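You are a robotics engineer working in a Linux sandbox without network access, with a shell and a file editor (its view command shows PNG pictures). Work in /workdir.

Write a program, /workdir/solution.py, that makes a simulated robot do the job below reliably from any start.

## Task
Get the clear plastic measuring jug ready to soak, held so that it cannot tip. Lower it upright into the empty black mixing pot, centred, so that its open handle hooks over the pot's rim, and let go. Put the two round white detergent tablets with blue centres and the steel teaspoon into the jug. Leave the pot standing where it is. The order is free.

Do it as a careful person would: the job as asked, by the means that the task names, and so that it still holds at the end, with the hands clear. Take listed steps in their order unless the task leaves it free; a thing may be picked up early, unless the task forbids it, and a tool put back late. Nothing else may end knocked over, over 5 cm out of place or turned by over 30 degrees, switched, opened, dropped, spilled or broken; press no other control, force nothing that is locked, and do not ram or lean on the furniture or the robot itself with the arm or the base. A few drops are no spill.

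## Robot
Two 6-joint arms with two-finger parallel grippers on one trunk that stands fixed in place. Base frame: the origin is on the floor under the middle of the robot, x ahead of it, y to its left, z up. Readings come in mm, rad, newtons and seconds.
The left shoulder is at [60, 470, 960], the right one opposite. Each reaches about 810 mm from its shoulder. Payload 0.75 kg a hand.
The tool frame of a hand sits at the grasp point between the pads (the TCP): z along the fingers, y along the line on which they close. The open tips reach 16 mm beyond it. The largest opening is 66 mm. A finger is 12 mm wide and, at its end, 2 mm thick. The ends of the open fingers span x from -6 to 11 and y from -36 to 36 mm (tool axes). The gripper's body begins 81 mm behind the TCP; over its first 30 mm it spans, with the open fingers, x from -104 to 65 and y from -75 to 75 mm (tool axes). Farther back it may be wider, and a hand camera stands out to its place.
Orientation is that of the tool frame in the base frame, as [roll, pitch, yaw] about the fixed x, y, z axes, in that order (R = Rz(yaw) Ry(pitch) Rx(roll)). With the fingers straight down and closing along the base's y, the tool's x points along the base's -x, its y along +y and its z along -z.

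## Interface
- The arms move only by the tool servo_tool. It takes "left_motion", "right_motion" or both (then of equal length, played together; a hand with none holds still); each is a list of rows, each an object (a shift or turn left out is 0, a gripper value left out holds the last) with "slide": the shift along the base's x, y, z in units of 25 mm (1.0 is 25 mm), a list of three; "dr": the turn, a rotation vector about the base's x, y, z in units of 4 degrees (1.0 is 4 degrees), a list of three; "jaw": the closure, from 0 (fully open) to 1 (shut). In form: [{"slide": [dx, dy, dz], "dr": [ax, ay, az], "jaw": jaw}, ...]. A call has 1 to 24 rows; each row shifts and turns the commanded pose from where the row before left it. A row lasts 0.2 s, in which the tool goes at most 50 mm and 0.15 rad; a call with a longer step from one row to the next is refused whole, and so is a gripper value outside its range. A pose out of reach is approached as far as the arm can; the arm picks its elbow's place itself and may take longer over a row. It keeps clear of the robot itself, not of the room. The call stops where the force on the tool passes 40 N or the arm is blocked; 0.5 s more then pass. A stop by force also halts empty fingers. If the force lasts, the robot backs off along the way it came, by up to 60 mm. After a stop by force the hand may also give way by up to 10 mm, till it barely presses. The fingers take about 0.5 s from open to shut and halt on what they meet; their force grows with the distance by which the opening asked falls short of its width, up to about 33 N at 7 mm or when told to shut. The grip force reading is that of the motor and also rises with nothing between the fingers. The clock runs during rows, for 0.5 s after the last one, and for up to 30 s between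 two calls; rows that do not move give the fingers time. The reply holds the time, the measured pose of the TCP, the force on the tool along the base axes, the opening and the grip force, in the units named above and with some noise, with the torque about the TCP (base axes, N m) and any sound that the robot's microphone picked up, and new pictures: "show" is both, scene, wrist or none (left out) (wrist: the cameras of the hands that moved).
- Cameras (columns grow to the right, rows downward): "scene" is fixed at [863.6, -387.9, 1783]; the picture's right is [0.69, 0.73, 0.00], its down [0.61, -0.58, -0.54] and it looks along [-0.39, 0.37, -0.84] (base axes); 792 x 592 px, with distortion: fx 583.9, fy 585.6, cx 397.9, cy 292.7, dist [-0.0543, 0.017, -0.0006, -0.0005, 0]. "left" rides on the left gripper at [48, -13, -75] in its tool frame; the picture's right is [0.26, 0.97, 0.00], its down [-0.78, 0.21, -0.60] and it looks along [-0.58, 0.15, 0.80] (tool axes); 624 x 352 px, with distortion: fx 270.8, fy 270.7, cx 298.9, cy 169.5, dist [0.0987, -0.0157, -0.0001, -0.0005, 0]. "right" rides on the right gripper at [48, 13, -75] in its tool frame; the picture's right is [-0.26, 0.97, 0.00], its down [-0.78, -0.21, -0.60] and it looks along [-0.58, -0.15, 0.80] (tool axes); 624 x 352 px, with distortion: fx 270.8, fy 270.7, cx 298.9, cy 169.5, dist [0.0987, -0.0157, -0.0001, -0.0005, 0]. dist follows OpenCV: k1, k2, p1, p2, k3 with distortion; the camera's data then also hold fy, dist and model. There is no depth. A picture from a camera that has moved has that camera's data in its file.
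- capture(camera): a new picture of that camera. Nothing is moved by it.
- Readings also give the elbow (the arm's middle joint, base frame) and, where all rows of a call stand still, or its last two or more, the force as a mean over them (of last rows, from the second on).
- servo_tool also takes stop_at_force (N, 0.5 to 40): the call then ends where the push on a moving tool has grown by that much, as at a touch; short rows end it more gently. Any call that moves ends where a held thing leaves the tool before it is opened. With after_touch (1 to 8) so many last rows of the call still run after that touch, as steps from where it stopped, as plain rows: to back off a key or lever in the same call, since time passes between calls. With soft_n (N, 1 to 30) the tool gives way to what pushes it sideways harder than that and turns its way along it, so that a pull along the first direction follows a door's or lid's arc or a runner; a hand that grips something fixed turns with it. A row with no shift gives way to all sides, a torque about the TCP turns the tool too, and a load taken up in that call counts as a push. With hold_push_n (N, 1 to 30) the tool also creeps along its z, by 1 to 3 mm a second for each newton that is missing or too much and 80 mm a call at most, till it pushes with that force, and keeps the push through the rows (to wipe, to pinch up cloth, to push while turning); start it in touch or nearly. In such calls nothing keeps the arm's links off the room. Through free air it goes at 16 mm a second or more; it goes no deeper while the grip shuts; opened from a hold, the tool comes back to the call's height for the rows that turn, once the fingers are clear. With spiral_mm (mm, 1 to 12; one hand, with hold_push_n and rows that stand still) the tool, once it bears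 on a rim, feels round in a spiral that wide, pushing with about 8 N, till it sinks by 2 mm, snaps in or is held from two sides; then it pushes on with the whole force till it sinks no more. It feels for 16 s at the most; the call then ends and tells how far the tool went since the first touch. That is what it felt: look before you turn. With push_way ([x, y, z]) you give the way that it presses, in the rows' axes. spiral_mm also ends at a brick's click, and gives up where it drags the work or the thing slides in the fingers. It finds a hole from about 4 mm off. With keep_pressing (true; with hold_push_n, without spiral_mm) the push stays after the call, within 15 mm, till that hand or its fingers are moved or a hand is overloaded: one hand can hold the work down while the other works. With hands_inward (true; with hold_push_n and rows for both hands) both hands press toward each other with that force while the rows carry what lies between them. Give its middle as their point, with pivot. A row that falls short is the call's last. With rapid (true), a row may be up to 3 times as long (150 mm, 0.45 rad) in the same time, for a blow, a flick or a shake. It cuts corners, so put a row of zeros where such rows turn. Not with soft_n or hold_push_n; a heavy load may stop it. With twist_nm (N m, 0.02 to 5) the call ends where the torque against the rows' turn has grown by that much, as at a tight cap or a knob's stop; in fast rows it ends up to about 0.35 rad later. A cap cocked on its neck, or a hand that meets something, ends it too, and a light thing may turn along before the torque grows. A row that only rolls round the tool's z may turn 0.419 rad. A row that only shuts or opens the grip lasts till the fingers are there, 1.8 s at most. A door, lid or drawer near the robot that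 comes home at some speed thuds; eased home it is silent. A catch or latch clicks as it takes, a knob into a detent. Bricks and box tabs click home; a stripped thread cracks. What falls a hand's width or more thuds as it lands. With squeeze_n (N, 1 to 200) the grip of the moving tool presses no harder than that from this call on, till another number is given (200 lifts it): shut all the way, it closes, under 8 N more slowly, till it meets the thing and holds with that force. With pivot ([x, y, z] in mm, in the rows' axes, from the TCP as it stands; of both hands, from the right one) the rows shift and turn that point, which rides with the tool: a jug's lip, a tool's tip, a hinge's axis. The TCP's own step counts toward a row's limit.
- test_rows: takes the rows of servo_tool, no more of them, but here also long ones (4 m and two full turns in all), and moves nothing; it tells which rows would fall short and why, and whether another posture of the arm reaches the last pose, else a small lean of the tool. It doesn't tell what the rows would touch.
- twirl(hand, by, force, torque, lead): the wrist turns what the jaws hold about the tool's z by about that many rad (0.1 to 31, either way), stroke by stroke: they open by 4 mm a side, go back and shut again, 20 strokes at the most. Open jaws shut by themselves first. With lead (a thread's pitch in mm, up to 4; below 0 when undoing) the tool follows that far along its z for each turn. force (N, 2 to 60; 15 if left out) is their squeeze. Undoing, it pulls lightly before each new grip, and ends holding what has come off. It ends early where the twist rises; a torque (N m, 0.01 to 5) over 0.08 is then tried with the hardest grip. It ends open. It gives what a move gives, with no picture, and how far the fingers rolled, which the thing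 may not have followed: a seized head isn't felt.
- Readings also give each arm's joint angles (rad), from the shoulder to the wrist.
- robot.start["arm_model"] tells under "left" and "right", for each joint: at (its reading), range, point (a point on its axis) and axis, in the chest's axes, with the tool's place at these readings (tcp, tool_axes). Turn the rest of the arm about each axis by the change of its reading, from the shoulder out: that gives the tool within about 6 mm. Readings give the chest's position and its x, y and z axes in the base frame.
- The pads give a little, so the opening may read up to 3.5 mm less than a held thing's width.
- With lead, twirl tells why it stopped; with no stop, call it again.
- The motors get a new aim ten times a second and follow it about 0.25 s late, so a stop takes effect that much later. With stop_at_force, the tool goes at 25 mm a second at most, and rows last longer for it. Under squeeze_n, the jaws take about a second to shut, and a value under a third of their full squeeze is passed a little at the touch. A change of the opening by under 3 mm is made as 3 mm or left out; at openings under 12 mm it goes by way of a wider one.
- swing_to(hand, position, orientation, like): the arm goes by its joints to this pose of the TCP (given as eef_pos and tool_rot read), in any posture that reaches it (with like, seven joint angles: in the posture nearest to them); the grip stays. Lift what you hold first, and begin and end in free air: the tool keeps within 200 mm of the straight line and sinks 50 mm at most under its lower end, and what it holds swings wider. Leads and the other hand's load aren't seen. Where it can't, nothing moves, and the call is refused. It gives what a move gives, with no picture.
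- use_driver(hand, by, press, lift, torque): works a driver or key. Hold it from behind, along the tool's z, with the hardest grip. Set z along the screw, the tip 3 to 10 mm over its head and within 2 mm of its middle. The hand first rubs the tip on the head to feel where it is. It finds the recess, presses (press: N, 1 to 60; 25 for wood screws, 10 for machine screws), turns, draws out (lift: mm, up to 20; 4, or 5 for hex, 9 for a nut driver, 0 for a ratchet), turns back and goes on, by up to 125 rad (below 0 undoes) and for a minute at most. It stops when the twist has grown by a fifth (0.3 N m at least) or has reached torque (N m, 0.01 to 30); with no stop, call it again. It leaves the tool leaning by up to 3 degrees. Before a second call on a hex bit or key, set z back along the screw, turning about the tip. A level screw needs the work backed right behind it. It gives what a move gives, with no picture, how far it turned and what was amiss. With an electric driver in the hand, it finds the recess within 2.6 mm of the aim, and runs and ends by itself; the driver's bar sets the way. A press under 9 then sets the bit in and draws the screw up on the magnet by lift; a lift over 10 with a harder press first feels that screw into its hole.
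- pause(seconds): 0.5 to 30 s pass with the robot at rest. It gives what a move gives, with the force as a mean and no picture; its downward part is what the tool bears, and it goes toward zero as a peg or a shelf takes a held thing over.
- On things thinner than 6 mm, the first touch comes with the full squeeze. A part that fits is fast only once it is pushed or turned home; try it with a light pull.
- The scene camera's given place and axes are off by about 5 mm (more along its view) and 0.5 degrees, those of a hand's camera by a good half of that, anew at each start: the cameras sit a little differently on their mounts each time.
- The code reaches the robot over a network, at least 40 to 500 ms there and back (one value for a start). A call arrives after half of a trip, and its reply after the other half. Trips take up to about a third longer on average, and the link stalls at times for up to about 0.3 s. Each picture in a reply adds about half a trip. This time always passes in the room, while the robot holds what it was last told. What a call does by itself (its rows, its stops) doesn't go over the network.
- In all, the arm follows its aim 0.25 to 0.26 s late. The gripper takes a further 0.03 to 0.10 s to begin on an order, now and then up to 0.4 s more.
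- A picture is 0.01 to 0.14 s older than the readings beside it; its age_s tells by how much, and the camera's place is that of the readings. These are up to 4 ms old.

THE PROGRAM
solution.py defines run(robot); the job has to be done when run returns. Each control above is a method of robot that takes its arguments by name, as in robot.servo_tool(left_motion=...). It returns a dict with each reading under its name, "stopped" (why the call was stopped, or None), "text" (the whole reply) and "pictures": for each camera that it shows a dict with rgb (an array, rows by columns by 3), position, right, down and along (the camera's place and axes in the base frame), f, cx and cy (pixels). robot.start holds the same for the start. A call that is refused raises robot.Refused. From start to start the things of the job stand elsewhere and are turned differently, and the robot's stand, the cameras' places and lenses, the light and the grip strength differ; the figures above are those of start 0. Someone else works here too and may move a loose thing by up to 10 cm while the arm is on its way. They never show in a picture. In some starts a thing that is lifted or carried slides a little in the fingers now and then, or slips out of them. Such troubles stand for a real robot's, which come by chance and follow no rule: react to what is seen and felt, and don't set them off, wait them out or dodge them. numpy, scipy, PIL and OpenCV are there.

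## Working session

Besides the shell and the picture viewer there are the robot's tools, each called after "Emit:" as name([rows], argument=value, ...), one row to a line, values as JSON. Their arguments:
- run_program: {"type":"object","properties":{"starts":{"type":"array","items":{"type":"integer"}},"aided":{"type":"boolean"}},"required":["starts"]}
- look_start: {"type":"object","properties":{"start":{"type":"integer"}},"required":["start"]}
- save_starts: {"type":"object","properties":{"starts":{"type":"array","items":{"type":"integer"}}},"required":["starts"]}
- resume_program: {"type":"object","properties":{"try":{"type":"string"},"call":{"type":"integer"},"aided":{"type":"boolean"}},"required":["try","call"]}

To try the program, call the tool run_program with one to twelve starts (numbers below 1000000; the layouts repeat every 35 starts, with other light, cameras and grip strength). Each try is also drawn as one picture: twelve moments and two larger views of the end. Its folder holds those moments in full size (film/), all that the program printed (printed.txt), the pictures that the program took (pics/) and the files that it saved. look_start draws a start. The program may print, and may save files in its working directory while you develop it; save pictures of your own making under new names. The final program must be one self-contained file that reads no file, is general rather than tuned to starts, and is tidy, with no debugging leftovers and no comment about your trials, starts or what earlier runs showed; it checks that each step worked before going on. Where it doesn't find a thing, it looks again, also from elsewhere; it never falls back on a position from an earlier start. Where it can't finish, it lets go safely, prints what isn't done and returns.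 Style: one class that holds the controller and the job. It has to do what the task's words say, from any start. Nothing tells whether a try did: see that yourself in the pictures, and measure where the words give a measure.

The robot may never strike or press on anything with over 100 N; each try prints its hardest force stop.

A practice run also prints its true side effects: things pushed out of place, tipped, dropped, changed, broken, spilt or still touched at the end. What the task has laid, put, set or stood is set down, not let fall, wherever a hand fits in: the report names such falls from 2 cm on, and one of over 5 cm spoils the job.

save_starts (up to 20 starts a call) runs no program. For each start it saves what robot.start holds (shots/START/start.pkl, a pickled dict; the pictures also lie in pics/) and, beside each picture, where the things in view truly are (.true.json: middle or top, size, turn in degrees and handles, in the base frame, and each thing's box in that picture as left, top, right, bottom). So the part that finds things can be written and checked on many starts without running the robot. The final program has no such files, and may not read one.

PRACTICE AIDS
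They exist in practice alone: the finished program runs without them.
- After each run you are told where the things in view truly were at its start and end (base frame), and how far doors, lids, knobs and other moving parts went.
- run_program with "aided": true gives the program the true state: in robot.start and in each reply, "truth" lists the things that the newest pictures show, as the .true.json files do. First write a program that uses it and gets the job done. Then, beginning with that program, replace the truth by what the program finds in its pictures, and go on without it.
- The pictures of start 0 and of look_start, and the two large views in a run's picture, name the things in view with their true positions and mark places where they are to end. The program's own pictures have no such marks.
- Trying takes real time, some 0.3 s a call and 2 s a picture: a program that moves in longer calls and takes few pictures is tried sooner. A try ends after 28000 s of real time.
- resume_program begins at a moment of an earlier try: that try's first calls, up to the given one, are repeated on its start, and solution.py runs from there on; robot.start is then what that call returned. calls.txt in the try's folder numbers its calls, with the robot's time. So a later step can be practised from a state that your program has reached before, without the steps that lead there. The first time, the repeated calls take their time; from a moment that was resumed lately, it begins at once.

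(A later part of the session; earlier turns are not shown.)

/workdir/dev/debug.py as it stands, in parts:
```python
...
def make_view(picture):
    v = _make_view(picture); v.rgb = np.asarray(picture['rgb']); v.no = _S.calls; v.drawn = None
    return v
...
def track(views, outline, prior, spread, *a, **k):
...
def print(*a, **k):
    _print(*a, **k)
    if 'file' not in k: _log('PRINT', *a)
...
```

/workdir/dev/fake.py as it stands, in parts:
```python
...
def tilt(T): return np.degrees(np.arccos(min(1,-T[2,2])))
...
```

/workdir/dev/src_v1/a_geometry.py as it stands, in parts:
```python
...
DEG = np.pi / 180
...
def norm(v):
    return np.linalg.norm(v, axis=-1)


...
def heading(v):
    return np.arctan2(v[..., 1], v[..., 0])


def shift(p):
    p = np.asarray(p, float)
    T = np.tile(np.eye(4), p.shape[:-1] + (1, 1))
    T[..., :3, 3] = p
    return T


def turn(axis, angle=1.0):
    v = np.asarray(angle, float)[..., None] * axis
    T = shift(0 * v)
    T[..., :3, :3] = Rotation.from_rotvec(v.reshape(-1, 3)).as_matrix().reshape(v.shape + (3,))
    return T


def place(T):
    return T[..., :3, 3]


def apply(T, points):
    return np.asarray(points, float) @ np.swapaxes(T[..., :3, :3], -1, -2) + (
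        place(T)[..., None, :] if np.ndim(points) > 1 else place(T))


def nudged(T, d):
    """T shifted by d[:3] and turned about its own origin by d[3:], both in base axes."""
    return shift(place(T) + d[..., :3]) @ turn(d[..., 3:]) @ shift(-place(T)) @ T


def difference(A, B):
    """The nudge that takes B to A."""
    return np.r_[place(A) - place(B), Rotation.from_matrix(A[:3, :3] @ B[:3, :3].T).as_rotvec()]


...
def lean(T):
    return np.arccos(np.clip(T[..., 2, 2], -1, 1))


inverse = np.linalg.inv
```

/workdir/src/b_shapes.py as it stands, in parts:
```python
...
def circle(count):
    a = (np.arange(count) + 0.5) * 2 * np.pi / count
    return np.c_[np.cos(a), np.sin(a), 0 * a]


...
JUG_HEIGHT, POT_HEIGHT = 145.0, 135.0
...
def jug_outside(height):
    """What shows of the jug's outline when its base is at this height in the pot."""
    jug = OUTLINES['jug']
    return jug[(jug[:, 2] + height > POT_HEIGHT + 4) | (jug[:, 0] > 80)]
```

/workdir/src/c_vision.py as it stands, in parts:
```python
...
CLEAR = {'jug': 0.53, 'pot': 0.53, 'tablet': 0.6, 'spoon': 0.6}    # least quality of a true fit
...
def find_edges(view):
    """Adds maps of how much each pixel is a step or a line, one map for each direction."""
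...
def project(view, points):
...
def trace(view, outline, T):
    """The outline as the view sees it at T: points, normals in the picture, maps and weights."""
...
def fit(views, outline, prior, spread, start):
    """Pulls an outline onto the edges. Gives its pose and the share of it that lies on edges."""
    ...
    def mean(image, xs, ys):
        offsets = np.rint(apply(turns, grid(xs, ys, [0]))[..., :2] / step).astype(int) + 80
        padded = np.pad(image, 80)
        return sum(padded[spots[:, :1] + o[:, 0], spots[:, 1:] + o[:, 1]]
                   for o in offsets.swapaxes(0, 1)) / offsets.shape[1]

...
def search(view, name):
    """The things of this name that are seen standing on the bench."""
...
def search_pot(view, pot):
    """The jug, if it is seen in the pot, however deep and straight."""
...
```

```bash
cd /workdir; export OMP_NUM_THREADS=1; cat > dev/common.py <<'E'
import sys,re,glob,pickle,time,json
exec(''.join(open(f).read() for f in sorted(glob.glob('/workdir/src/[a-e]_*.py'))))
np.set_printoptions(precision=1,suppress=True,linewidth=200)
def nums(s): return [float(x) for x in re.findall(r'-?\d+\.?\d*',s)]
def P(s):
    v=nums(s); T=shift(v[:3]); T[:3,:3]=Rotation.from_euler('xyz',v[3:6],degrees=True).as_matrix(); return T
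def S(T):
    r = Rotation.from_matrix(T[:3, :3]).as_euler('xyz', degrees=True)
    return f'[{T[0,3]:.1f} {T[1,3]:.1f} {T[2,3]:.1f} | {r[0]:.1f} {r[1]:.1f} {r[2]:.1f}]'
def revive(d):
    v=make_view(dict(rgb=d['rgb'],right=d['axes'][:,0],down=d['axes'][:,1],along=d['axes'][:,2],position=d['eye'],f=d['focal'][0],fy=d['focal'][1],cx=d['centre'][0],cy=d['centre'][1]))
    v.radial=d['radial']; v.free=d['free'].copy(); v.rgb=d['rgb']; return find_edges(v)
def load(run,no,name='*'):
    f=sorted(glob.glob(f'/workdir/runs/{run}/t{int(no):03d}_*_{name}.pkl'))[0]
    views,name,outline,prior,spread,T,q=pickle.load(open(f,'rb')); return revive(views[0]),outline,prior,spread,T,q
def draw(v,items,path,k=2):
    im = (255 * (v.rgb[..., ::-1] / 255.) ** 0.7).astype(np.uint8); im[v.free == 0] //= 2
    im = cv2.resize(im, None, fx=k, fy=k, interpolation=cv2.INTER_CUBIC)
    for outline,T,col in items:
        p, _, _, w = trace(v, outline, T)
        for a, b in project(v, p[w > 0]):
            if abs(a) < 4000 and abs(b) < 4000: cv2.circle(im, (int((a + .5) * k * 16 - 8), int((b + .5) * k * 16 - 8)), 22, col, -1, cv2.LINE_AA, 4)
    cv2.imwrite(path,im)
E
cat > dev/tjoint.py <<'E'
exec(open('/workdir/dev/common.py').read())
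def cases(run):
    cur=None
    for l in open(f'runs/{run}/log.txt'):
        m=re.search(r'> jug_from_pot\s+(\[.*?\]) (\d+)',l)
        if m: cur=dict(expected=P(m.group(1)),off=int(m.group(2)),pots=[])
        if cur is None: continue
        m=re.search(r'track pot d(\d+) q=(\S+)',l)
        if m and float(m.group(2))>0.48: cur['pots'].append(m.group(1))
        m=re.search(r'TRUTH jug \[(.*?)\] yaw (\S+) \{.tilt.: (\d+)\}; pot \[(.*?)\]',l)
        if m: cur['truth']=np.array(nums(m.group(1)))-np.array(nums(m.group(4)))+67.5*Z; cur['tilt']=m.group(3)
        m=re.search(r'=> jug in pot (\[.*\])',l)
        if m: cur['old']=P(m.group(1)); yield cur; cur=None
for run in sys.argv[1:]:
    print(run); last=None
    for c in cases(run):
        if 'truth' not in c: continue
        views=[]
        for no in c['pots']:
            v,_,_,_,T,_=load(run,no,'pot'); T=T@turn(Z,-heading(T[:3,0])); Ti=inverse(T); v.eye,v.axes=apply(Ti,v.eye),Ti[:3,:3]@v.axes; views.append(v)
        e=c['expected']
        if c['off']<15 and last is not None: e=nudged(last[0],difference(e,last[1]))
        outline=jug_outside(place(e)[2]); t0=time.time()
        res=[track(views,outline,e,[s]*3+[0.005*s]*2+[0.06]) for s in (c['off'],15)]
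        T,q=res[0] if res[0][1]>res[1][1]-0.04 else res[1]; last=(T,c['old'])
        err=lambda T: apply(T,[14,0,72.5])-c['truth']
        print(c['pots'],'h%.0f'%place(T)[2],'prior',err(e).round(),'old',err(c['old']).round(),'new',err(T).round(),'q %.2f %.2f'%(res[0][1],res[1][1]),'each',*['%.2f'%fit([v],outline,T,np.zeros(6),T)[1] for v in views],'tilt %.1f/%s'%(lean(T)/DEG,c['tilt']))
E
(python3 dev/tjoint.py 016_start8 016_start19 > /tmp/a.txt & python3 dev/tjoint.py 016_start5 016_start12 014_start0 014_start1 014_start2 > /tmp/b.txt; wait); cat /tmp/a.txt /tmp/b.txt
```

```text
016_start8
['021', '022'] h155 prior [ -9. -18.   5.] old [ -7.   2. -10.] new [ 2.  0. -2.] q 0.52 0.52 each 0.63 0.37 tilt 2.0/1
['061', '062'] h154 prior [ -7. -18.   4.] old [-6.  2. -8.] new [ 1. -0. -1.] q 0.54 0.54 each 0.64 0.41 tilt 0.5/2
['099', '100'] h157 prior [ -6. -21.   5.] old [-5.  1. -7.] new [ 1. -1. -1.] q 0.55 0.55 each 0.65 0.43 tilt 1.0/2
['134', '135'] h149 prior [  1. -21.  -0.] old [-0. -0. -4.] new [-0. -1. -4.] q 0.58 0.58 each 0.66 0.48 tilt 3.9/3
['141', '142'] h168 prior [-1. -1. -7.] old [ -7.   1. -13.] new [ 3. -1. -2.] q 0.56 0.56 each 0.64 0.45 tilt 0.6/2
['146', '147'] h170 prior [ 3. -1.  1.] old [ 2. -1. -1.] new [ 2. -1. -0.] q 0.57 0.57 each 0.65 0.47 tilt 0.9/2
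['150', '151'] h161 prior [ 2. -2. -1.] old [ -7.   0. -11.] new [ 2. -2. -1.] q 0.56 0.56 each 0.64 0.46 tilt 0.5/1
['154', '155'] h172 prior [ 2. -1. -1.] old [ 1. -1. -2.] new [ 2. -1. -1.] q 0.58 0.57 each 0.65 0.48 tilt 1.3/2
['159', '160'] h163 prior [ 2. -2. -1.] old [ -8.   1. -13.] new [ 2. -2. -1.] q 0.57 0.57 each 0.65 0.46 tilt 0.9/1
['163', '164'] h176 prior [ 2. -2. -0.] old [ 1. -1. -2.] new [ 3. -2.  1.] q 0.58 0.58 each 0.64 0.48 tilt 1.2/1
['167', '168'] h163 prior [ 3. -2.  1.] old [-10.   1. -14.] new [ 1. -2. -1.] q 0.55 0.55 each 0.64 0.44 tilt 1.2/0
016_start19
['030', '031'] h154 prior [-4. -7.  1.] old [-2. -1. -1.] new [-2. -0. -0.] q 0.59 0.59 each 0.64 0.54 tilt 1.8/1
['127', '128'] h160 prior [-4. -6. -3.] old [-2.  1. -1.] new [-2.  1. -1.] q 0.53 0.53 each 0.61 0.45 tilt 1.8/0
016_start5
['021', '022'] h165 prior [ 1.  5. -3.] old [-1. -3. -4.] new [-1.  1. -1.] q 0.48 0.48 each 0.58 0.38 tilt 2.3/2
['025', '026'] h167 prior [-1. -0. -0.] old [-1. -2. -0.] new [-1. -1. -0.] q 0.51 0.51 each 0.60 0.41 tilt 0.9/0
['029', '030'] h143 prior [-0.  1. -0.] old [-0. -1.  0.] new [-0. -1.  0.] q 0.57 0.57 each 0.59 0.56 tilt 0.6/2
['033', '034'] h108 prior [-2. -0.  1.] old [-1.  1.  1.] new [-1. -0.  0.] q 0.58 0.59 each 0.69 0.46 tilt 1.3/2
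['038', '039'] h73 prior [-2.  0. -2.] old [-0.  1.  0.] new [-0.  1.  0.] q 0.56 0.56 each 0.66 0.43 tilt 1.4/1
['042', '043'] h41 prior [-2.  1.  2.] old [-1.  0.  1.] new [-2. -1.  0.] q 0.67 0.67 each 0.73 0.57 tilt 0.9/1
016_start12
['018', '019'] h161 prior [-15.  -5.   1.] old [ 0.  1. -0.] new [0. 1. 0.] q 0.64 0.64 each 0.75 0.45 tilt 1.8/1
['022', '023'] h163 prior [-1. -0.  0.] old [-0.  0.  1.] new [0. 0. 1.] q 0.61 0.61 each 0.74 0.42 tilt 0.4/1
['025', '026'] h142 prior [0. 0. 1.] old [-1. -0. -1.] new [-1. -0. -1.] q 0.66 0.66 each 0.74 0.55 tilt 0.2/1
['028', '029'] h109 prior [-1.  0. -0.] old [-2. -1. -1.] new [-0. -1.  0.] q 0.66 0.65 each 0.79 0.46 tilt 0.6/1
['031', '032'] h74 prior [-0. -1.  2.] old [-4. -1. -1.] new [ 1. -1.  2.] q 0.66 0.66 each 0.78 0.47 tilt 0.6/0
['034', '035'] h46 prior [ 2. -1.  0.] old [-1. -1.  1.] new [ 1. -1.  2.] q 0.68 0.68 each 0.78 0.51 tilt 0.3/0
014_start0
['019', '020'] h155 prior [2. 2. 5.] old [0. 2. 1.] new [1. 1. 1.] q 0.58 0.58 each 0.69 0.45 tilt 1.3/1
['026', '027'] h164 prior [1. 1. 1.] old [-0.  2. -0.] new [2. 1. 2.] q 0.55 0.55 each 0.69 0.39 tilt 0.3/1
['032', '033'] h147 prior [2. 1. 2.] old [1. 1. 2.] new [2. 1. 2.] q 0.60 0.60 each 0.68 0.50 tilt 0.7/1
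['036', '037'] h106 prior [ 3. -0.  3.] old [1. 2. 1.] new [1. 1. 1.] q 0.63 0.63 each 0.70 0.55 tilt 0.8/0
['042', '043'] h69 prior [1. 1. 1.] old [-0.  2.  1.] new [1. 1. 1.] q 0.61 0.61 each 0.68 0.53 tilt 0.5/1
['049', '050'] h36 prior [ 1. -0.  1.] old [1. 0. 2.] new [ 1. -0.  2.] q 0.61 0.62 each 0.68 0.55 tilt 0.1/1
014_start1
['018', '019'] h160 prior [3. 7. 3.] old [1. 0. 2.] new [ 1. -0.  2.] q 0.56 0.56 each 0.62 0.50 tilt 1.0/1
['023', '024'] h164 prior [ 1.  1. -1.] old [ 2. -0.  2.] new [ 1. -0.  1.] q 0.56 0.56 each 0.64 0.49 tilt 0.4/1
['026', '027'] h143 prior [ 1. -1.  4.] old [2. 0. 3.] new [1. 0. 3.] q 0.57 0.57 each 0.62 0.53 tilt 0.5/2
['030', '031'] h106 prior [1. 1. 3.] old [ 2.  1. -5.] new [ 0.  0. -0.] q 0.57 0.58 each 0.67 0.48 tilt 1.7/2
['035', '036'] h72 prior [ 1.  1. -0.] old [ 2. -0. -0.] new [ 1. -1.  1.] q 0.59 0.58 each 0.63 0.55 tilt 2.1/3
['041', '042'] h36 prior [ 1. -1.  0.] old [ 0. -3.  2.] new [ 1. -2.  2.] q 0.62 0.63 each 0.64 0.61 tilt 1.7/2
014_start2
['020', '021'] h163 prior [-6. -8. -1.] old [-1. -0. -1.] new [-1. -0. -1.] q 0.60 0.60 each 0.70 0.48 tilt 2.8/2
['024', '025'] h161 prior [-1.  0. -1.] old [-1. -0. -2.] new [-2. -0. -2.] q 0.59 0.59 each 0.70 0.47 tilt 0.2/1
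['030', '031'] h146 prior [ 0. -0. -5.] old [ 0.  0. -2.] new [ 1.  0. -2.] q 0.64 0.64 each 0.71 0.56 tilt 0.7/1
['034', '035'] h107 prior [0. 1. 1.] old [-3. -2. -2.] new [-1. -1. -0.] q 0.64 0.64 each 0.77 0.49 tilt 0.6/0
['040', '041'] h72 prior [ 1.  0. -0.] old [ 0. -1.  1.] new [ 1. -0.  1.] q 0.65 0.65 each 0.76 0.54 tilt 0.3/0
['047', '048'] h35 prior [1. 1. 2.] old [0. 0. 2.] new [1. 0. 1.] q 0.65 0.65 each 0.79 0.50 tilt 0.4/1
```

```bash
cd /workdir; export OMP_NUM_THREADS=1; ls runs/016_start19/pics | tail -4; cat runs/016_start19/pics/197_scene.json 2>/dev/null | head -c 600; grep -B8 "seat \[" runs/016_start19/log.txt | grep "track\|seat" | cut -c1-110 | head -24; cat > dev/tinpot.py <<'E'
exec(open('/workdir/dev/common.py').read())
from PIL import Image
def pic(path):
    d=json.load(open(path[:-4]+'.json')); d['rgb']=np.array(Image.open(path).convert('RGB')); v=find_edges(make_view(d)); v.rgb=d['rgb']; return v
def masked(v,pot,th):
    import copy; w=copy.copy(v); w.free=v.free.copy()
    for r in (78.4,71.2):
        cv2.polylines(w.free,[np.int32(np.rint(project(v,apply(pot,circle(40)*r+POT_HEIGHT*Z))))],True,0,th)
    w.contrast=v.contrast*w.free; return w
CLEAR['jug']=-1
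def test(tag,v,pot):
    out=[]
    for w in (v,masked(v,pot,3),masked(v,pot,5)):
        j=search_pot(w,pot)[0]; s=inverse(pot)@j.pose; hq=fit([w],j.outline[j.outline[:,0]>62],j.pose,np.zeros(6),j.pose)[1]
        out.append('q%.2f hq%.2f h%3.0f l%2.0f y%4.0f r%2.0f'%(j.quality,hq,place(s)[2],lean(s)/DEG,heading(s[:3,0])/DEG,norm(place(s)[:2])))
    print(tag,*out,sep=' | ',flush=True)
if sys.argv[1]=='shots':
    for i in range(0,40,2):
        v=pic(f'shots/{i}/pics/000_scene.png'); test(i,v,search(v,'pot')[0].pose)
else:
  for run in sys.argv[1:]:
    for f in sorted(glob.glob(f'runs/{run}/t*_o*.pkl')):
        pass
    seen=set(); L=open(f'runs/{run}/log.txt').read().split('\n'); ins=False
    for l in L:
        if '> survey' in l: ins=True
        if ' seat ' in l: ins=False
        m=re.search(r'track o\d+ d(\d+)',l)
        if ins and m and m.group(1) not in seen:
            seen.add(m.group(1)); v=load(run,m.group(1))[0]; p=search(v,'pot')
            if p: test(f'{run[4:]} {m.group(1)} {v.free.shape[0]}',v,p[0].pose)
E
(python3 dev/tinpot.py shots > /tmp/a.txt & python3 dev/tinpot.py 016_start5 016_start12 016_start8 016_start19 > /tmp/b.txt; wait); cat /tmp/a.txt /tmp/b.txt
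```

```text
480_left.json
480_left.png
484_right.json
484_right.png
 401.5 c212   track o88 d212 q=0.58 [432.9 -12.3 877.9 | -11.4 -3.4 140.9] moved [  6.1  17.7 -12.7] [11.1 -4.
 401.5 c212   track o92 d212 q=0.49 [398.9 -47.4 895.0 | -2.6 -12.1 -156.0] moved [-27.5 -13.5 -20.6] [-2.5 12
 401.5 c212   track o98 d212 q=0.40 [423.1 -23.5 949.8 | -4.1 3.3 -99.5] moved [-6.5 12.9  4.2] [ 3.8  3.6 -3.
 401.5 c212   seat [-11.6 5.9 20.5 | 0.1 -1.1 136.1]
 695.5 c366   track o86 d366 q=0.53 [418.3 -24.0 880.1 | 0.5 -1.2 143.9] moved [-8.4  4.7 -7.6] [ 0.3  1.2 -0.
 695.5 c366   track o88 d366 q=0.58 [433.1 -9.8 877.1 | -11.5 -3.6 141.4] moved [  6.4  18.9 -13.6] [11.3 -4.1
 695.5 c366   track o92 d366 q=0.48 [395.5 -31.5 889.8 | -7.1 -10.6 -157.7] moved [-30.8   1.1 -25.9] [ 2.4 12
 695.5 c366   track o98 d366 q=0.40 [433.5 -40.2 947.0 | 1.4 -2.2 -103.1] moved [ 3.9 -5.2  1.3] [-2.5 -1.  -7
 695.5 c366   seat [3.2 21.2 16.4 | -11.5 -3.6 141.4]
 774.9 c404   track o86 d404 q=0.54 [418.8 -25.2 880.6 | 0.7 -1.3 131.1] moved [-8.5  2.8 -7.2] [ 0.5  1.4 -0.
 774.9 c404   track o88 d404 q=0.59 [439.5 -11.8 875.1 | -11.4 -3.6 129.8] moved [ 12.2  16.2 -15.7] [10.2 -6.
 774.9 c404   track o92 d404 q=0.47 [399.1 -46.8 894.8 | -2.3 -12.6 -155.2] moved [-27.3 -14.2 -21. ] [-3.1 12
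 774.9 c404   track o98 d404 q=0.43 [435.2 -34.5 944.9 | -0.2 0.9 11.6] moved [ 1.3 -4.4 -0.9] [-0.4  0.8 -0.4
 774.9 c404   seat [9.5 19.1 14.3 | -11.4 -3.6 129.8]
 845.7 c436   track o86 d436 q=0.58 [418.2 -25.0 880.6 | 0.8 -1.5 131.5] moved [-9.1  3.  -7.2] [ 0.5  1.6 -0.
 845.7 c436   track o88 d436 q=0.58 [436.7 -14.3 877.1 | -10.8 -3.6 128.2] moved [  9.4  13.6 -13.6] [ 9.7 -6.
 845.7 c436   track o92 d436 q=0.49 [394.3 -33.1 890.2 | -6.5 -12.0 -156.5] moved [-32.   -0.5 -25.5] [ 1.1 13
 845.7 c436   track o98 d436 q=0.42 [438.4 -35.2 944.8 | -1.3 -0.0 11.2] moved [ 4.5 -5.1 -1. ] [-1.3 -0.3 -0.
 845.7 c436   seat [-11.8 6.0 19.8 | 0.8 -1.5 131.5]
0 | q0.39 hq0.37 h 16 l 1 y -97 r13 | q0.33 hq0.43 h 20 l 0 y -96 r11 | q0.29 hq0.43 h 29 l 0 y -89 r15
2 | q0.37 hq0.13 h 16 l 0 y  80 r10 | q0.35 hq0.38 h 13 l 0 y  54 r 9 | q0.35 hq0.37 h 15 l 1 y  54 r 7
4 | q0.40 hq0.13 h 12 l 1 y -42 r 7 | q0.24 hq0.52 h 31 l 1 y  86 r 5 | q0.25 hq0.54 h 31 l 1 y  86 r 5
6 | q0.38 hq0.24 h 31 l14 y-108 r32 | q0.34 hq0.53 h 36 l 1 y -35 r 1 | q0.36 hq0.53 h 36 l 1 y -36 r 1
8 | q0.36 hq0.33 h 44 l21 y -62 r56 | q0.36 hq0.49 h 27 l 1 y  26 r10 | q0.35 hq0.43 h 21 l 1 y -52 r 6
10 | q0.36 hq0.22 h 32 l13 y 127 r30 | q0.36 hq0.60 h 45 l 5 y  39 r 5 | q0.37 hq0.62 h 45 l 5 y  39 r 5
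12 | q0.42 hq0.20 h 14 l 2 y-100 r 7 | q0.43 hq0.42 h 12 l13 y -24 r40 | q0.39 hq0.30 h 11 l15 y -25 r45
14 | q0.36 hq0.28 h 10 l 1 y  39 r15 | q0.27 hq0.54 h 43 l 8 y  15 r25 | q0.28 hq0.59 h 43 l 8 y  15 r25
16 | q0.45 hq0.25 h 19 l10 y -91 r26 | q0.36 hq0.44 h 30 l 1 y  19 r10 | q0.38 hq0.47 h 30 l 1 y  19 r10
18 | q0.44 hq0.14 h 34 l15 y-133 r15 | q0.34 hq0.22 h 23 l 9 y-117 r 8 | q0.33 hq0.54 h 38 l 1 y-113 r 7
20 | q0.45 hq0.36 h 11 l 1 y  88 r16 | q0.36 hq0.41 h 14 l 1 y  -2 r 7 | q0.39 hq0.45 h 14 l 1 y  -2 r 7
22 | q0.42 hq0.31 h  6 l 1 y 111 r10 | q0.44 hq0.55 h 40 l15 y  98 r38 | q0.46 hq0.58 h 40 l15 y  98 r38
24 | q0.41 hq0.25 h 11 l 1 y  72 r11 | q0.32 hq0.51 h 29 l 2 y  65 r 2 | q0.34 hq0.51 h 30 l 1 y  62 r 5
26 | q0.34 hq0.29 h 23 l14 y  54 r37 | q0.27 hq0.36 h 16 l 1 y  49 r10 | q0.29 hq0.39 h 18 l 1 y  49 r 9
28 | q0.40 hq0.41 h 21 l 8 y  70 r24 | q0.40 hq0.51 h 21 l 2 y  73 r 8 | q0.39 hq0.52 h 23 l 1 y  73 r 6
30 | q0.40 hq0.39 h 21 l 1 y-144 r 6 | q0.32 hq0.40 h 28 l 1 y-138 r 3 | q0.34 hq0.45 h 29 l 1 y-138 r 3
32 | q0.41 hq0.30 h 19 l 1 y-113 r 4 | q0.37 hq0.42 h 30 l 1 y -33 r 8 | q0.38 hq0.37 h 32 l 1 y -37 r10
34 | q0.45 hq0.37 h 10 l 2 y  97 r10 | q0.47 hq0.58 h 13 l 1 y  91 r16 | q0.46 hq0.56 h 14 l 1 y  91 r16
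36 | q0.39 hq0.38 h 19 l 1 y  94 r 9 | q0.43 hq0.41 h  6 l 2 y  93 r12 | q0.32 hq0.42 h 31 l 1 y  83 r 8
38 | q0.39 hq0.37 h 49 l20 y  19 r50 | q0.34 hq0.47 h 44 l18 y  78 r35 | q0.37 hq0.52 h 42 l17 y  87 r32
start5 002 592 | q0.36 hq0.24 h  9 l 2 y  97 r17 | q0.37 hq0.48 h 48 l 1 y  98 r 4 | q0.39 hq0.48 h 48 l 1 y  98 r 4
start5 055 592 | q0.71 hq0.74 h 30 l 1 y  61 r 4 | q0.74 hq0.78 h 30 l 1 y  61 r 4 | q0.75 hq0.78 h 30 l 1 y  61 r 4
start5 145 592 | q0.71 hq0.73 h 30 l 1 y  61 r 4 | q0.73 hq0.74 h 30 l 1 y  61 r 4 | q0.73 hq0.74 h 30 l 1 y  61 r 4
start12 002 592 | q0.41 hq0.21 h 15 l 2 y-100 r 7 | q0.38 hq0.41 h 15 l18 y -17 r49 | q0.37 hq0.38 h 12 l14 y -18 r43
start12 052 592 | q0.76 hq0.72 h 23 l 2 y  18 r 8 | q0.76 hq0.72 h 23 l 2 y  18 r 8 | q0.78 hq0.76 h 24 l 2 y  18 r 8
start12 158 592 | q0.75 hq0.71 h 22 l 0 y  18 r 6 | q0.74 hq0.72 h 23 l 0 y  18 r 7 | q0.76 hq0.77 h 23 l 0 y  18 r 7
start8 003 592 | q0.37 hq0.30 h 19 l 8 y -43 r27 | q0.36 hq0.37 h 25 l 1 y  36 r 6 | q0.42 hq0.45 h 24 l 1 y  23 r 8
start8 042 592 | q0.39 hq0.28 h 15 l 2 y-115 r10 | q0.34 hq0.43 h 22 l 0 y -53 r 7 | q0.37 hq0.46 h 22 l 0 y -53 r 6
start8 081 592 | q0.39 hq0.37 h 43 l21 y -51 r55 | q0.36 hq0.48 h 33 l 0 y  24 r 8 | q0.38 hq0.49 h 34 l 0 y  23 r 7
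start8 118 592 | q0.39 hq0.26 h 15 l 2 y-115 r10 | q0.35 hq0.45 h 35 l 0 y -47 r 4 | q0.39 hq0.54 h 34 l 1 y  22 r 6
start8 179 592 | q0.62 hq0.44 h 22 l 3 y 116 r 3 | q0.64 hq0.39 h 22 l 3 y 118 r 3 | q0.59 hq0.33 h 23 l 2 y 128 r 3
start8 282 592 | q0.63 hq0.45 h 21 l 3 y 117 r 3 | q0.63 hq0.38 h 22 l 2 y 116 r 3 | q0.66 hq0.43 h 22 l 3 y 116 r 4
start19 002 592 | q0.33 hq0.24 h  9 l 1 y 109 r15 | q0.29 hq0.53 h 59 l 7 y 108 r10 | q0.30 hq0.55 h 59 l 7 y 108 r11
start19 014 592 | q0.34 hq0.25 h 10 l 2 y 109 r16 | q0.29 hq0.50 h 60 l 5 y 109 r 9 | q0.30 hq0.50 h 59 l 5 y 109 r 9
start19 051 592 | q0.33 hq0.25 h  9 l 1 y 109 r15 | q0.31 hq0.52 h 68 l10 y 107 r17 | q0.31 hq0.55 h 68 l10 y 107 r17
start19 080 592 | q0.37 hq0.32 h 23 l16 y 102 r39 | q0.31 hq0.41 h 53 l 1 y 103 r 6 | q0.32 hq0.43 h 53 l 1 y 102 r 6
start19 111 592 | q0.32 hq0.39 h 26 l17 y  39 r39 | q0.29 hq0.47 h 46 l 1 y  38 r 4 | q0.30 hq0.46 h 46 l 1 y  38 r 4
start19 146 592 | q0.35 hq0.25 h  9 l 1 y 110 r15 | q0.30 hq0.43 h 51 l 1 y 102 r 7 | q0.31 hq0.42 h 51 l 1 y 102 r 7
start19 176 592 | q0.33 hq0.24 h 10 l 2 y 110 r16 | q0.30 hq0.49 h 68 l 9 y 107 r15 | q0.30 hq0.53 h 85 l11 y 104 r18
start19 197 592 | q0.33 hq0.29 h 19 l12 y  36 r32 | q0.30 hq0.50 h 61 l 6 y 108 r10 | q0.29 hq0.50 h 62 l 6 y 108 r10
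start19 200 352 | q0.38 hq0.41 h 34 l 7 y 123 r 8 | q0.40 hq0.44 h 34 l 7 y 123 r 8 | q0.40 hq0.44 h 34 l 7 y 123 r 8
start19 204 352 | q0.33 hq0.33 h 15 l 1 y-123 r 6 | q0.34 hq0.46 h 31 l 7 y-126 r11 | q0.34 hq0.47 h 31 l 7 y-126 r11
start19 208 352 | q0.47 hq0.24 h  2 l 2 y  93 r11 | q0.31 hq0.46 h 34 l 1 y  89 r 3 | q0.31 hq0.39 h 27 l 0 y  87 r 6
start19 318 592 | q0.39 hq0.37 h 22 l14 y 100 r38 | q0.35 hq0.49 h 66 l 7 y  96 r14 | q0.35 hq0.49 h 66 l 6 y  96 r13
start19 321 352 | q0.39 hq0.45 h 33 l 8 y 127 r14 | q0.42 hq0.48 h 33 l 8 y 127 r14 | q0.42 hq0.48 h 33 l 8 y 127 r14
start19 325 352 | q0.33 hq0.53 h 57 l 7 y-131 r13 | q0.40 hq0.51 h 31 l 7 y-123 r 7 | q0.40 hq0.51 h 31 l 7 y-123 r 7
start19 329 352 | q0.47 hq0.22 h  2 l 2 y  85 r10 | q0.29 hq0.46 h 34 l 2 y  87 r 6 | q0.29 hq0.48 h 34 l 2 y  87 r 6
start19 351 592 | q0.35 hq0.15 h  9 l 2 y-176 r 8 | q0.30 hq0.54 h 59 l 6 y 107 r 8 | q0.31 hq0.54 h 59 l 6 y 107 r 8
start19 358 352 | q0.34 hq0.44 h 52 l 6 y-122 r 5 | q0.41 hq0.50 h 36 l 7 y-126 r10 | q0.41 hq0.50 h 36 l 7 y-126 r10
start19 362 352 | q0.46 hq0.21 h  2 l 2 y  85 r11 | q0.31 hq0.53 h 34 l 2 y  86 r 7 | q0.31 hq0.54 h 34 l 2 y  86 r 7
start19 389 592 | q0.35 hq0.42 h 26 l18 y  41 r40 | q0.30 hq0.52 h 60 l 6 y 108 r 9 | q0.31 hq0.47 h 72 l 3 y  96 r10
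start19 392 352 | q0.39 hq0.45 h 34 l 8 y 127 r13 | q0.42 hq0.47 h 34 l 8 y 127 r13 | q0.42 hq0.47 h 34 l 8 y 127 r13
start19 396 352 | q0.39 hq0.43 h 32 l 2 y-127 r 3 | q0.40 hq0.45 h 31 l 2 y-127 r 3 | q0.39 hq0.47 h 31 l 2 y-126 r 3
start19 400 352 | q0.47 hq0.21 h  2 l 2 y  85 r10 | q0.29 hq0.49 h 34 l 2 y  86 r 7 | q0.30 hq0.51 h 35 l 1 y  86 r 7
start19 421 592 | q0.33 hq0.25 h  9 l 2 y -45 r 9 | q0.33 hq0.49 h 66 l 7 y  98 r13 | q0.34 hq0.51 h 66 l 6 y  98 r13
start19 424 352 | q0.35 hq0.35 h 27 l 1 y 125 r 3 | q0.38 hq0.44 h 34 l 8 y 126 r12 | q0.42 hq0.45 h 32 l 8 y 127 r14
start19 428 352 | q0.35 hq0.47 h 58 l 6 y-123 r 6 | q0.33 hq0.50 h 58 l 6 y-123 r 6 | q0.31 hq0.44 h 36 l 0 y-116 r 8
start19 432 352 | q0.48 hq0.24 h  2 l 2 y  84 r10 | q0.27 hq0.46 h 34 l 2 y  87 r 6 | q0.28 hq0.49 h 34 l 2 y  87 r 6
start19 436 352 | q0.40 hq0.29 h  9 l 0 y -19 r 7 | q0.35 hq0.59 h 84 l12 y -92 r15 | q0.41 hq0.57 h 48 l 2 y-140 r 3
```

```bash
cd /workdir; export OMP_NUM_THREADS=1; cat > dev/tover.py <<'E'
exec(open('/workdir/dev/common.py').read())
for run in sys.argv[1:]:
    print(run)
    for f in sorted(glob.glob(f'runs/{run}/t*_o146.pkl')):
        views,name,outline,prior,spread,T,q=pickle.load(open(f,'rb'))
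        v=revive(views[0]); rim=outline[90:]
        T2,q2=track([v],rim,T,[3,3,3,0.02,0.02,0.05])
        print('  ',f.split('/')[-1][:4],'over ' if spread[0]>8 else 'entry','q %.2f pot %.2f rim %.2f  refit %.2f'%(q,fit([v],outline[:90],T,np.zeros(6),T)[1],fit([v],rim,T,np.zeros(6),T)[1],q2),(apply(T2,rim[:,:3].mean(0))-apply(T,rim[:,:3].mean(0))).round(),'moved',(apply(T,135*Z)-apply(prior,135*Z)).round())
E
python3 dev/tover.py 016_start5 016_start8 016_start12 016_start19
```

```text
016_start5
   t058 over  q 0.78 pot 0.79 rim 0.76  refit 0.77 [ 0.  0. -1.] moved [-0.  4. -2.]
   t073 entry q 0.60 pot 0.67 rim 0.48  refit 0.59 [1. 1. 1.] moved [3. 1. 2.]
   t081 over  q 0.78 pot 0.79 rim 0.77  refit 0.78 [ 0.  0. -0.] moved [ 0.  3. -2.]
   t096 entry q 0.58 pot 0.63 rim 0.49  refit 0.64 [1. 1. 1.] moved [2. 2. 3.]
   t103 over  q 0.78 pot 0.78 rim 0.78  refit 0.78 [ 0. -0. -0.] moved [1. 6. 1.]
   t133 entry q 0.64 pot 0.68 rim 0.58  refit 0.62 [0. 1. 1.] moved [-1. -1. -3.]
   t143 over  q 0.76 pot 0.77 rim 0.75  refit 0.77 [0. 0. 0.] moved [-0.  4. -1.]
016_start8
   t182 over  q 0.76 pot 0.77 rim 0.75  refit 0.75 [-0.  0. -0.] moved [ -9. -14.  -0.]
   t197 entry q 0.70 pot 0.77 rim 0.58  refit 0.75 [ 1. -2. -1.] moved [-2.  1.  3.]
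   t205 over  q 0.77 pot 0.77 rim 0.79  refit 0.79 [-0. -0.  0.] moved [ -7. -11.   1.]
   t221 entry q 0.71 pot 0.77 rim 0.61  refit 0.65 [-4. -1. -5.] moved [-1. -2. -1.]
   t228 over  q 0.75 pot 0.74 rim 0.77  refit 0.77 [-0.  0.  0.] moved [ -9. -13.   0.]
   t268 entry q 0.79 pot 0.81 rim 0.74  refit 0.75 [ 0. -0. -1.] moved [1. 2. 1.]
   t279 over  q 0.75 pot 0.77 rim 0.73  refit 0.79 [-1. -2. -2.] moved [-8. -9.  3.]
016_start12
   t055 over  q 0.74 pot 0.75 rim 0.73  refit 0.77 [0. 0. 2.] moved [-10.  -2.   5.]
   t073 entry q 0.65 pot 0.69 rim 0.60  refit 0.62 [-1. -0.  0.] moved [-2.  3. -2.]
   t082 over  q 0.75 pot 0.73 rim 0.80  refit 0.80 [-0.  0. -0.] moved [-10.  -2.   5.]
   t098 entry q 0.55 pot 0.59 rim 0.49  refit 0.54 [ 1. -1. -2.] moved [-5.  4. -3.]
   t106 over  q 0.74 pot 0.76 rim 0.70  refit 0.79 [-2. -1. -4.] moved [-11.  -2.   5.]
   t110 over  q 0.71 pot 0.81 rim 0.57  refit 0.71 [-0.  0. -2.] moved [-11.   5.   9.]
   t143 entry q 0.00 pot 0.00 rim 0.00  refit 0.00 [0. 0. 0.] moved [0. 0. 0.]
   t155 over  q 0.73 pot 0.84 rim 0.57  refit 0.64 [ 0.  0. -2.] moved [-14.   8.   9.]
016_start19
   t215 over  q 0.69 pot 0.81 rim 0.51  refit 0.70 [ 7. -3. -0.] moved [-12.   8.   7.]
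   t232 entry q 0.62 pot 0.80 rim 0.32  refit 0.79 [ 2. -7. -3.] moved [-1.  1. -5.]
   t239 over  q 0.69 pot 0.82 rim 0.50  refit 0.59 [ 5. -5.  3.] moved [-11.   8.   8.]
   t260 entry q 0.66 pot 0.79 rim 0.43  refit 0.71 [7. 1. 1.] moved [ 0. -2. -5.]
   t270 over  q 0.69 pot 0.82 rim 0.47  refit 0.68 [ 8. -2.  1.] moved [-14.   9.   4.]
   t302 entry q 0.40 pot 0.49 rim 0.26  refit 0.51 [ 4. -6.  0.] moved [-1.  2. -2.]
   t316 over  q 0.69 pot 0.82 rim 0.49  refit 0.71 [ 7. -4.  1.] moved [-12.   8.   9.]
```

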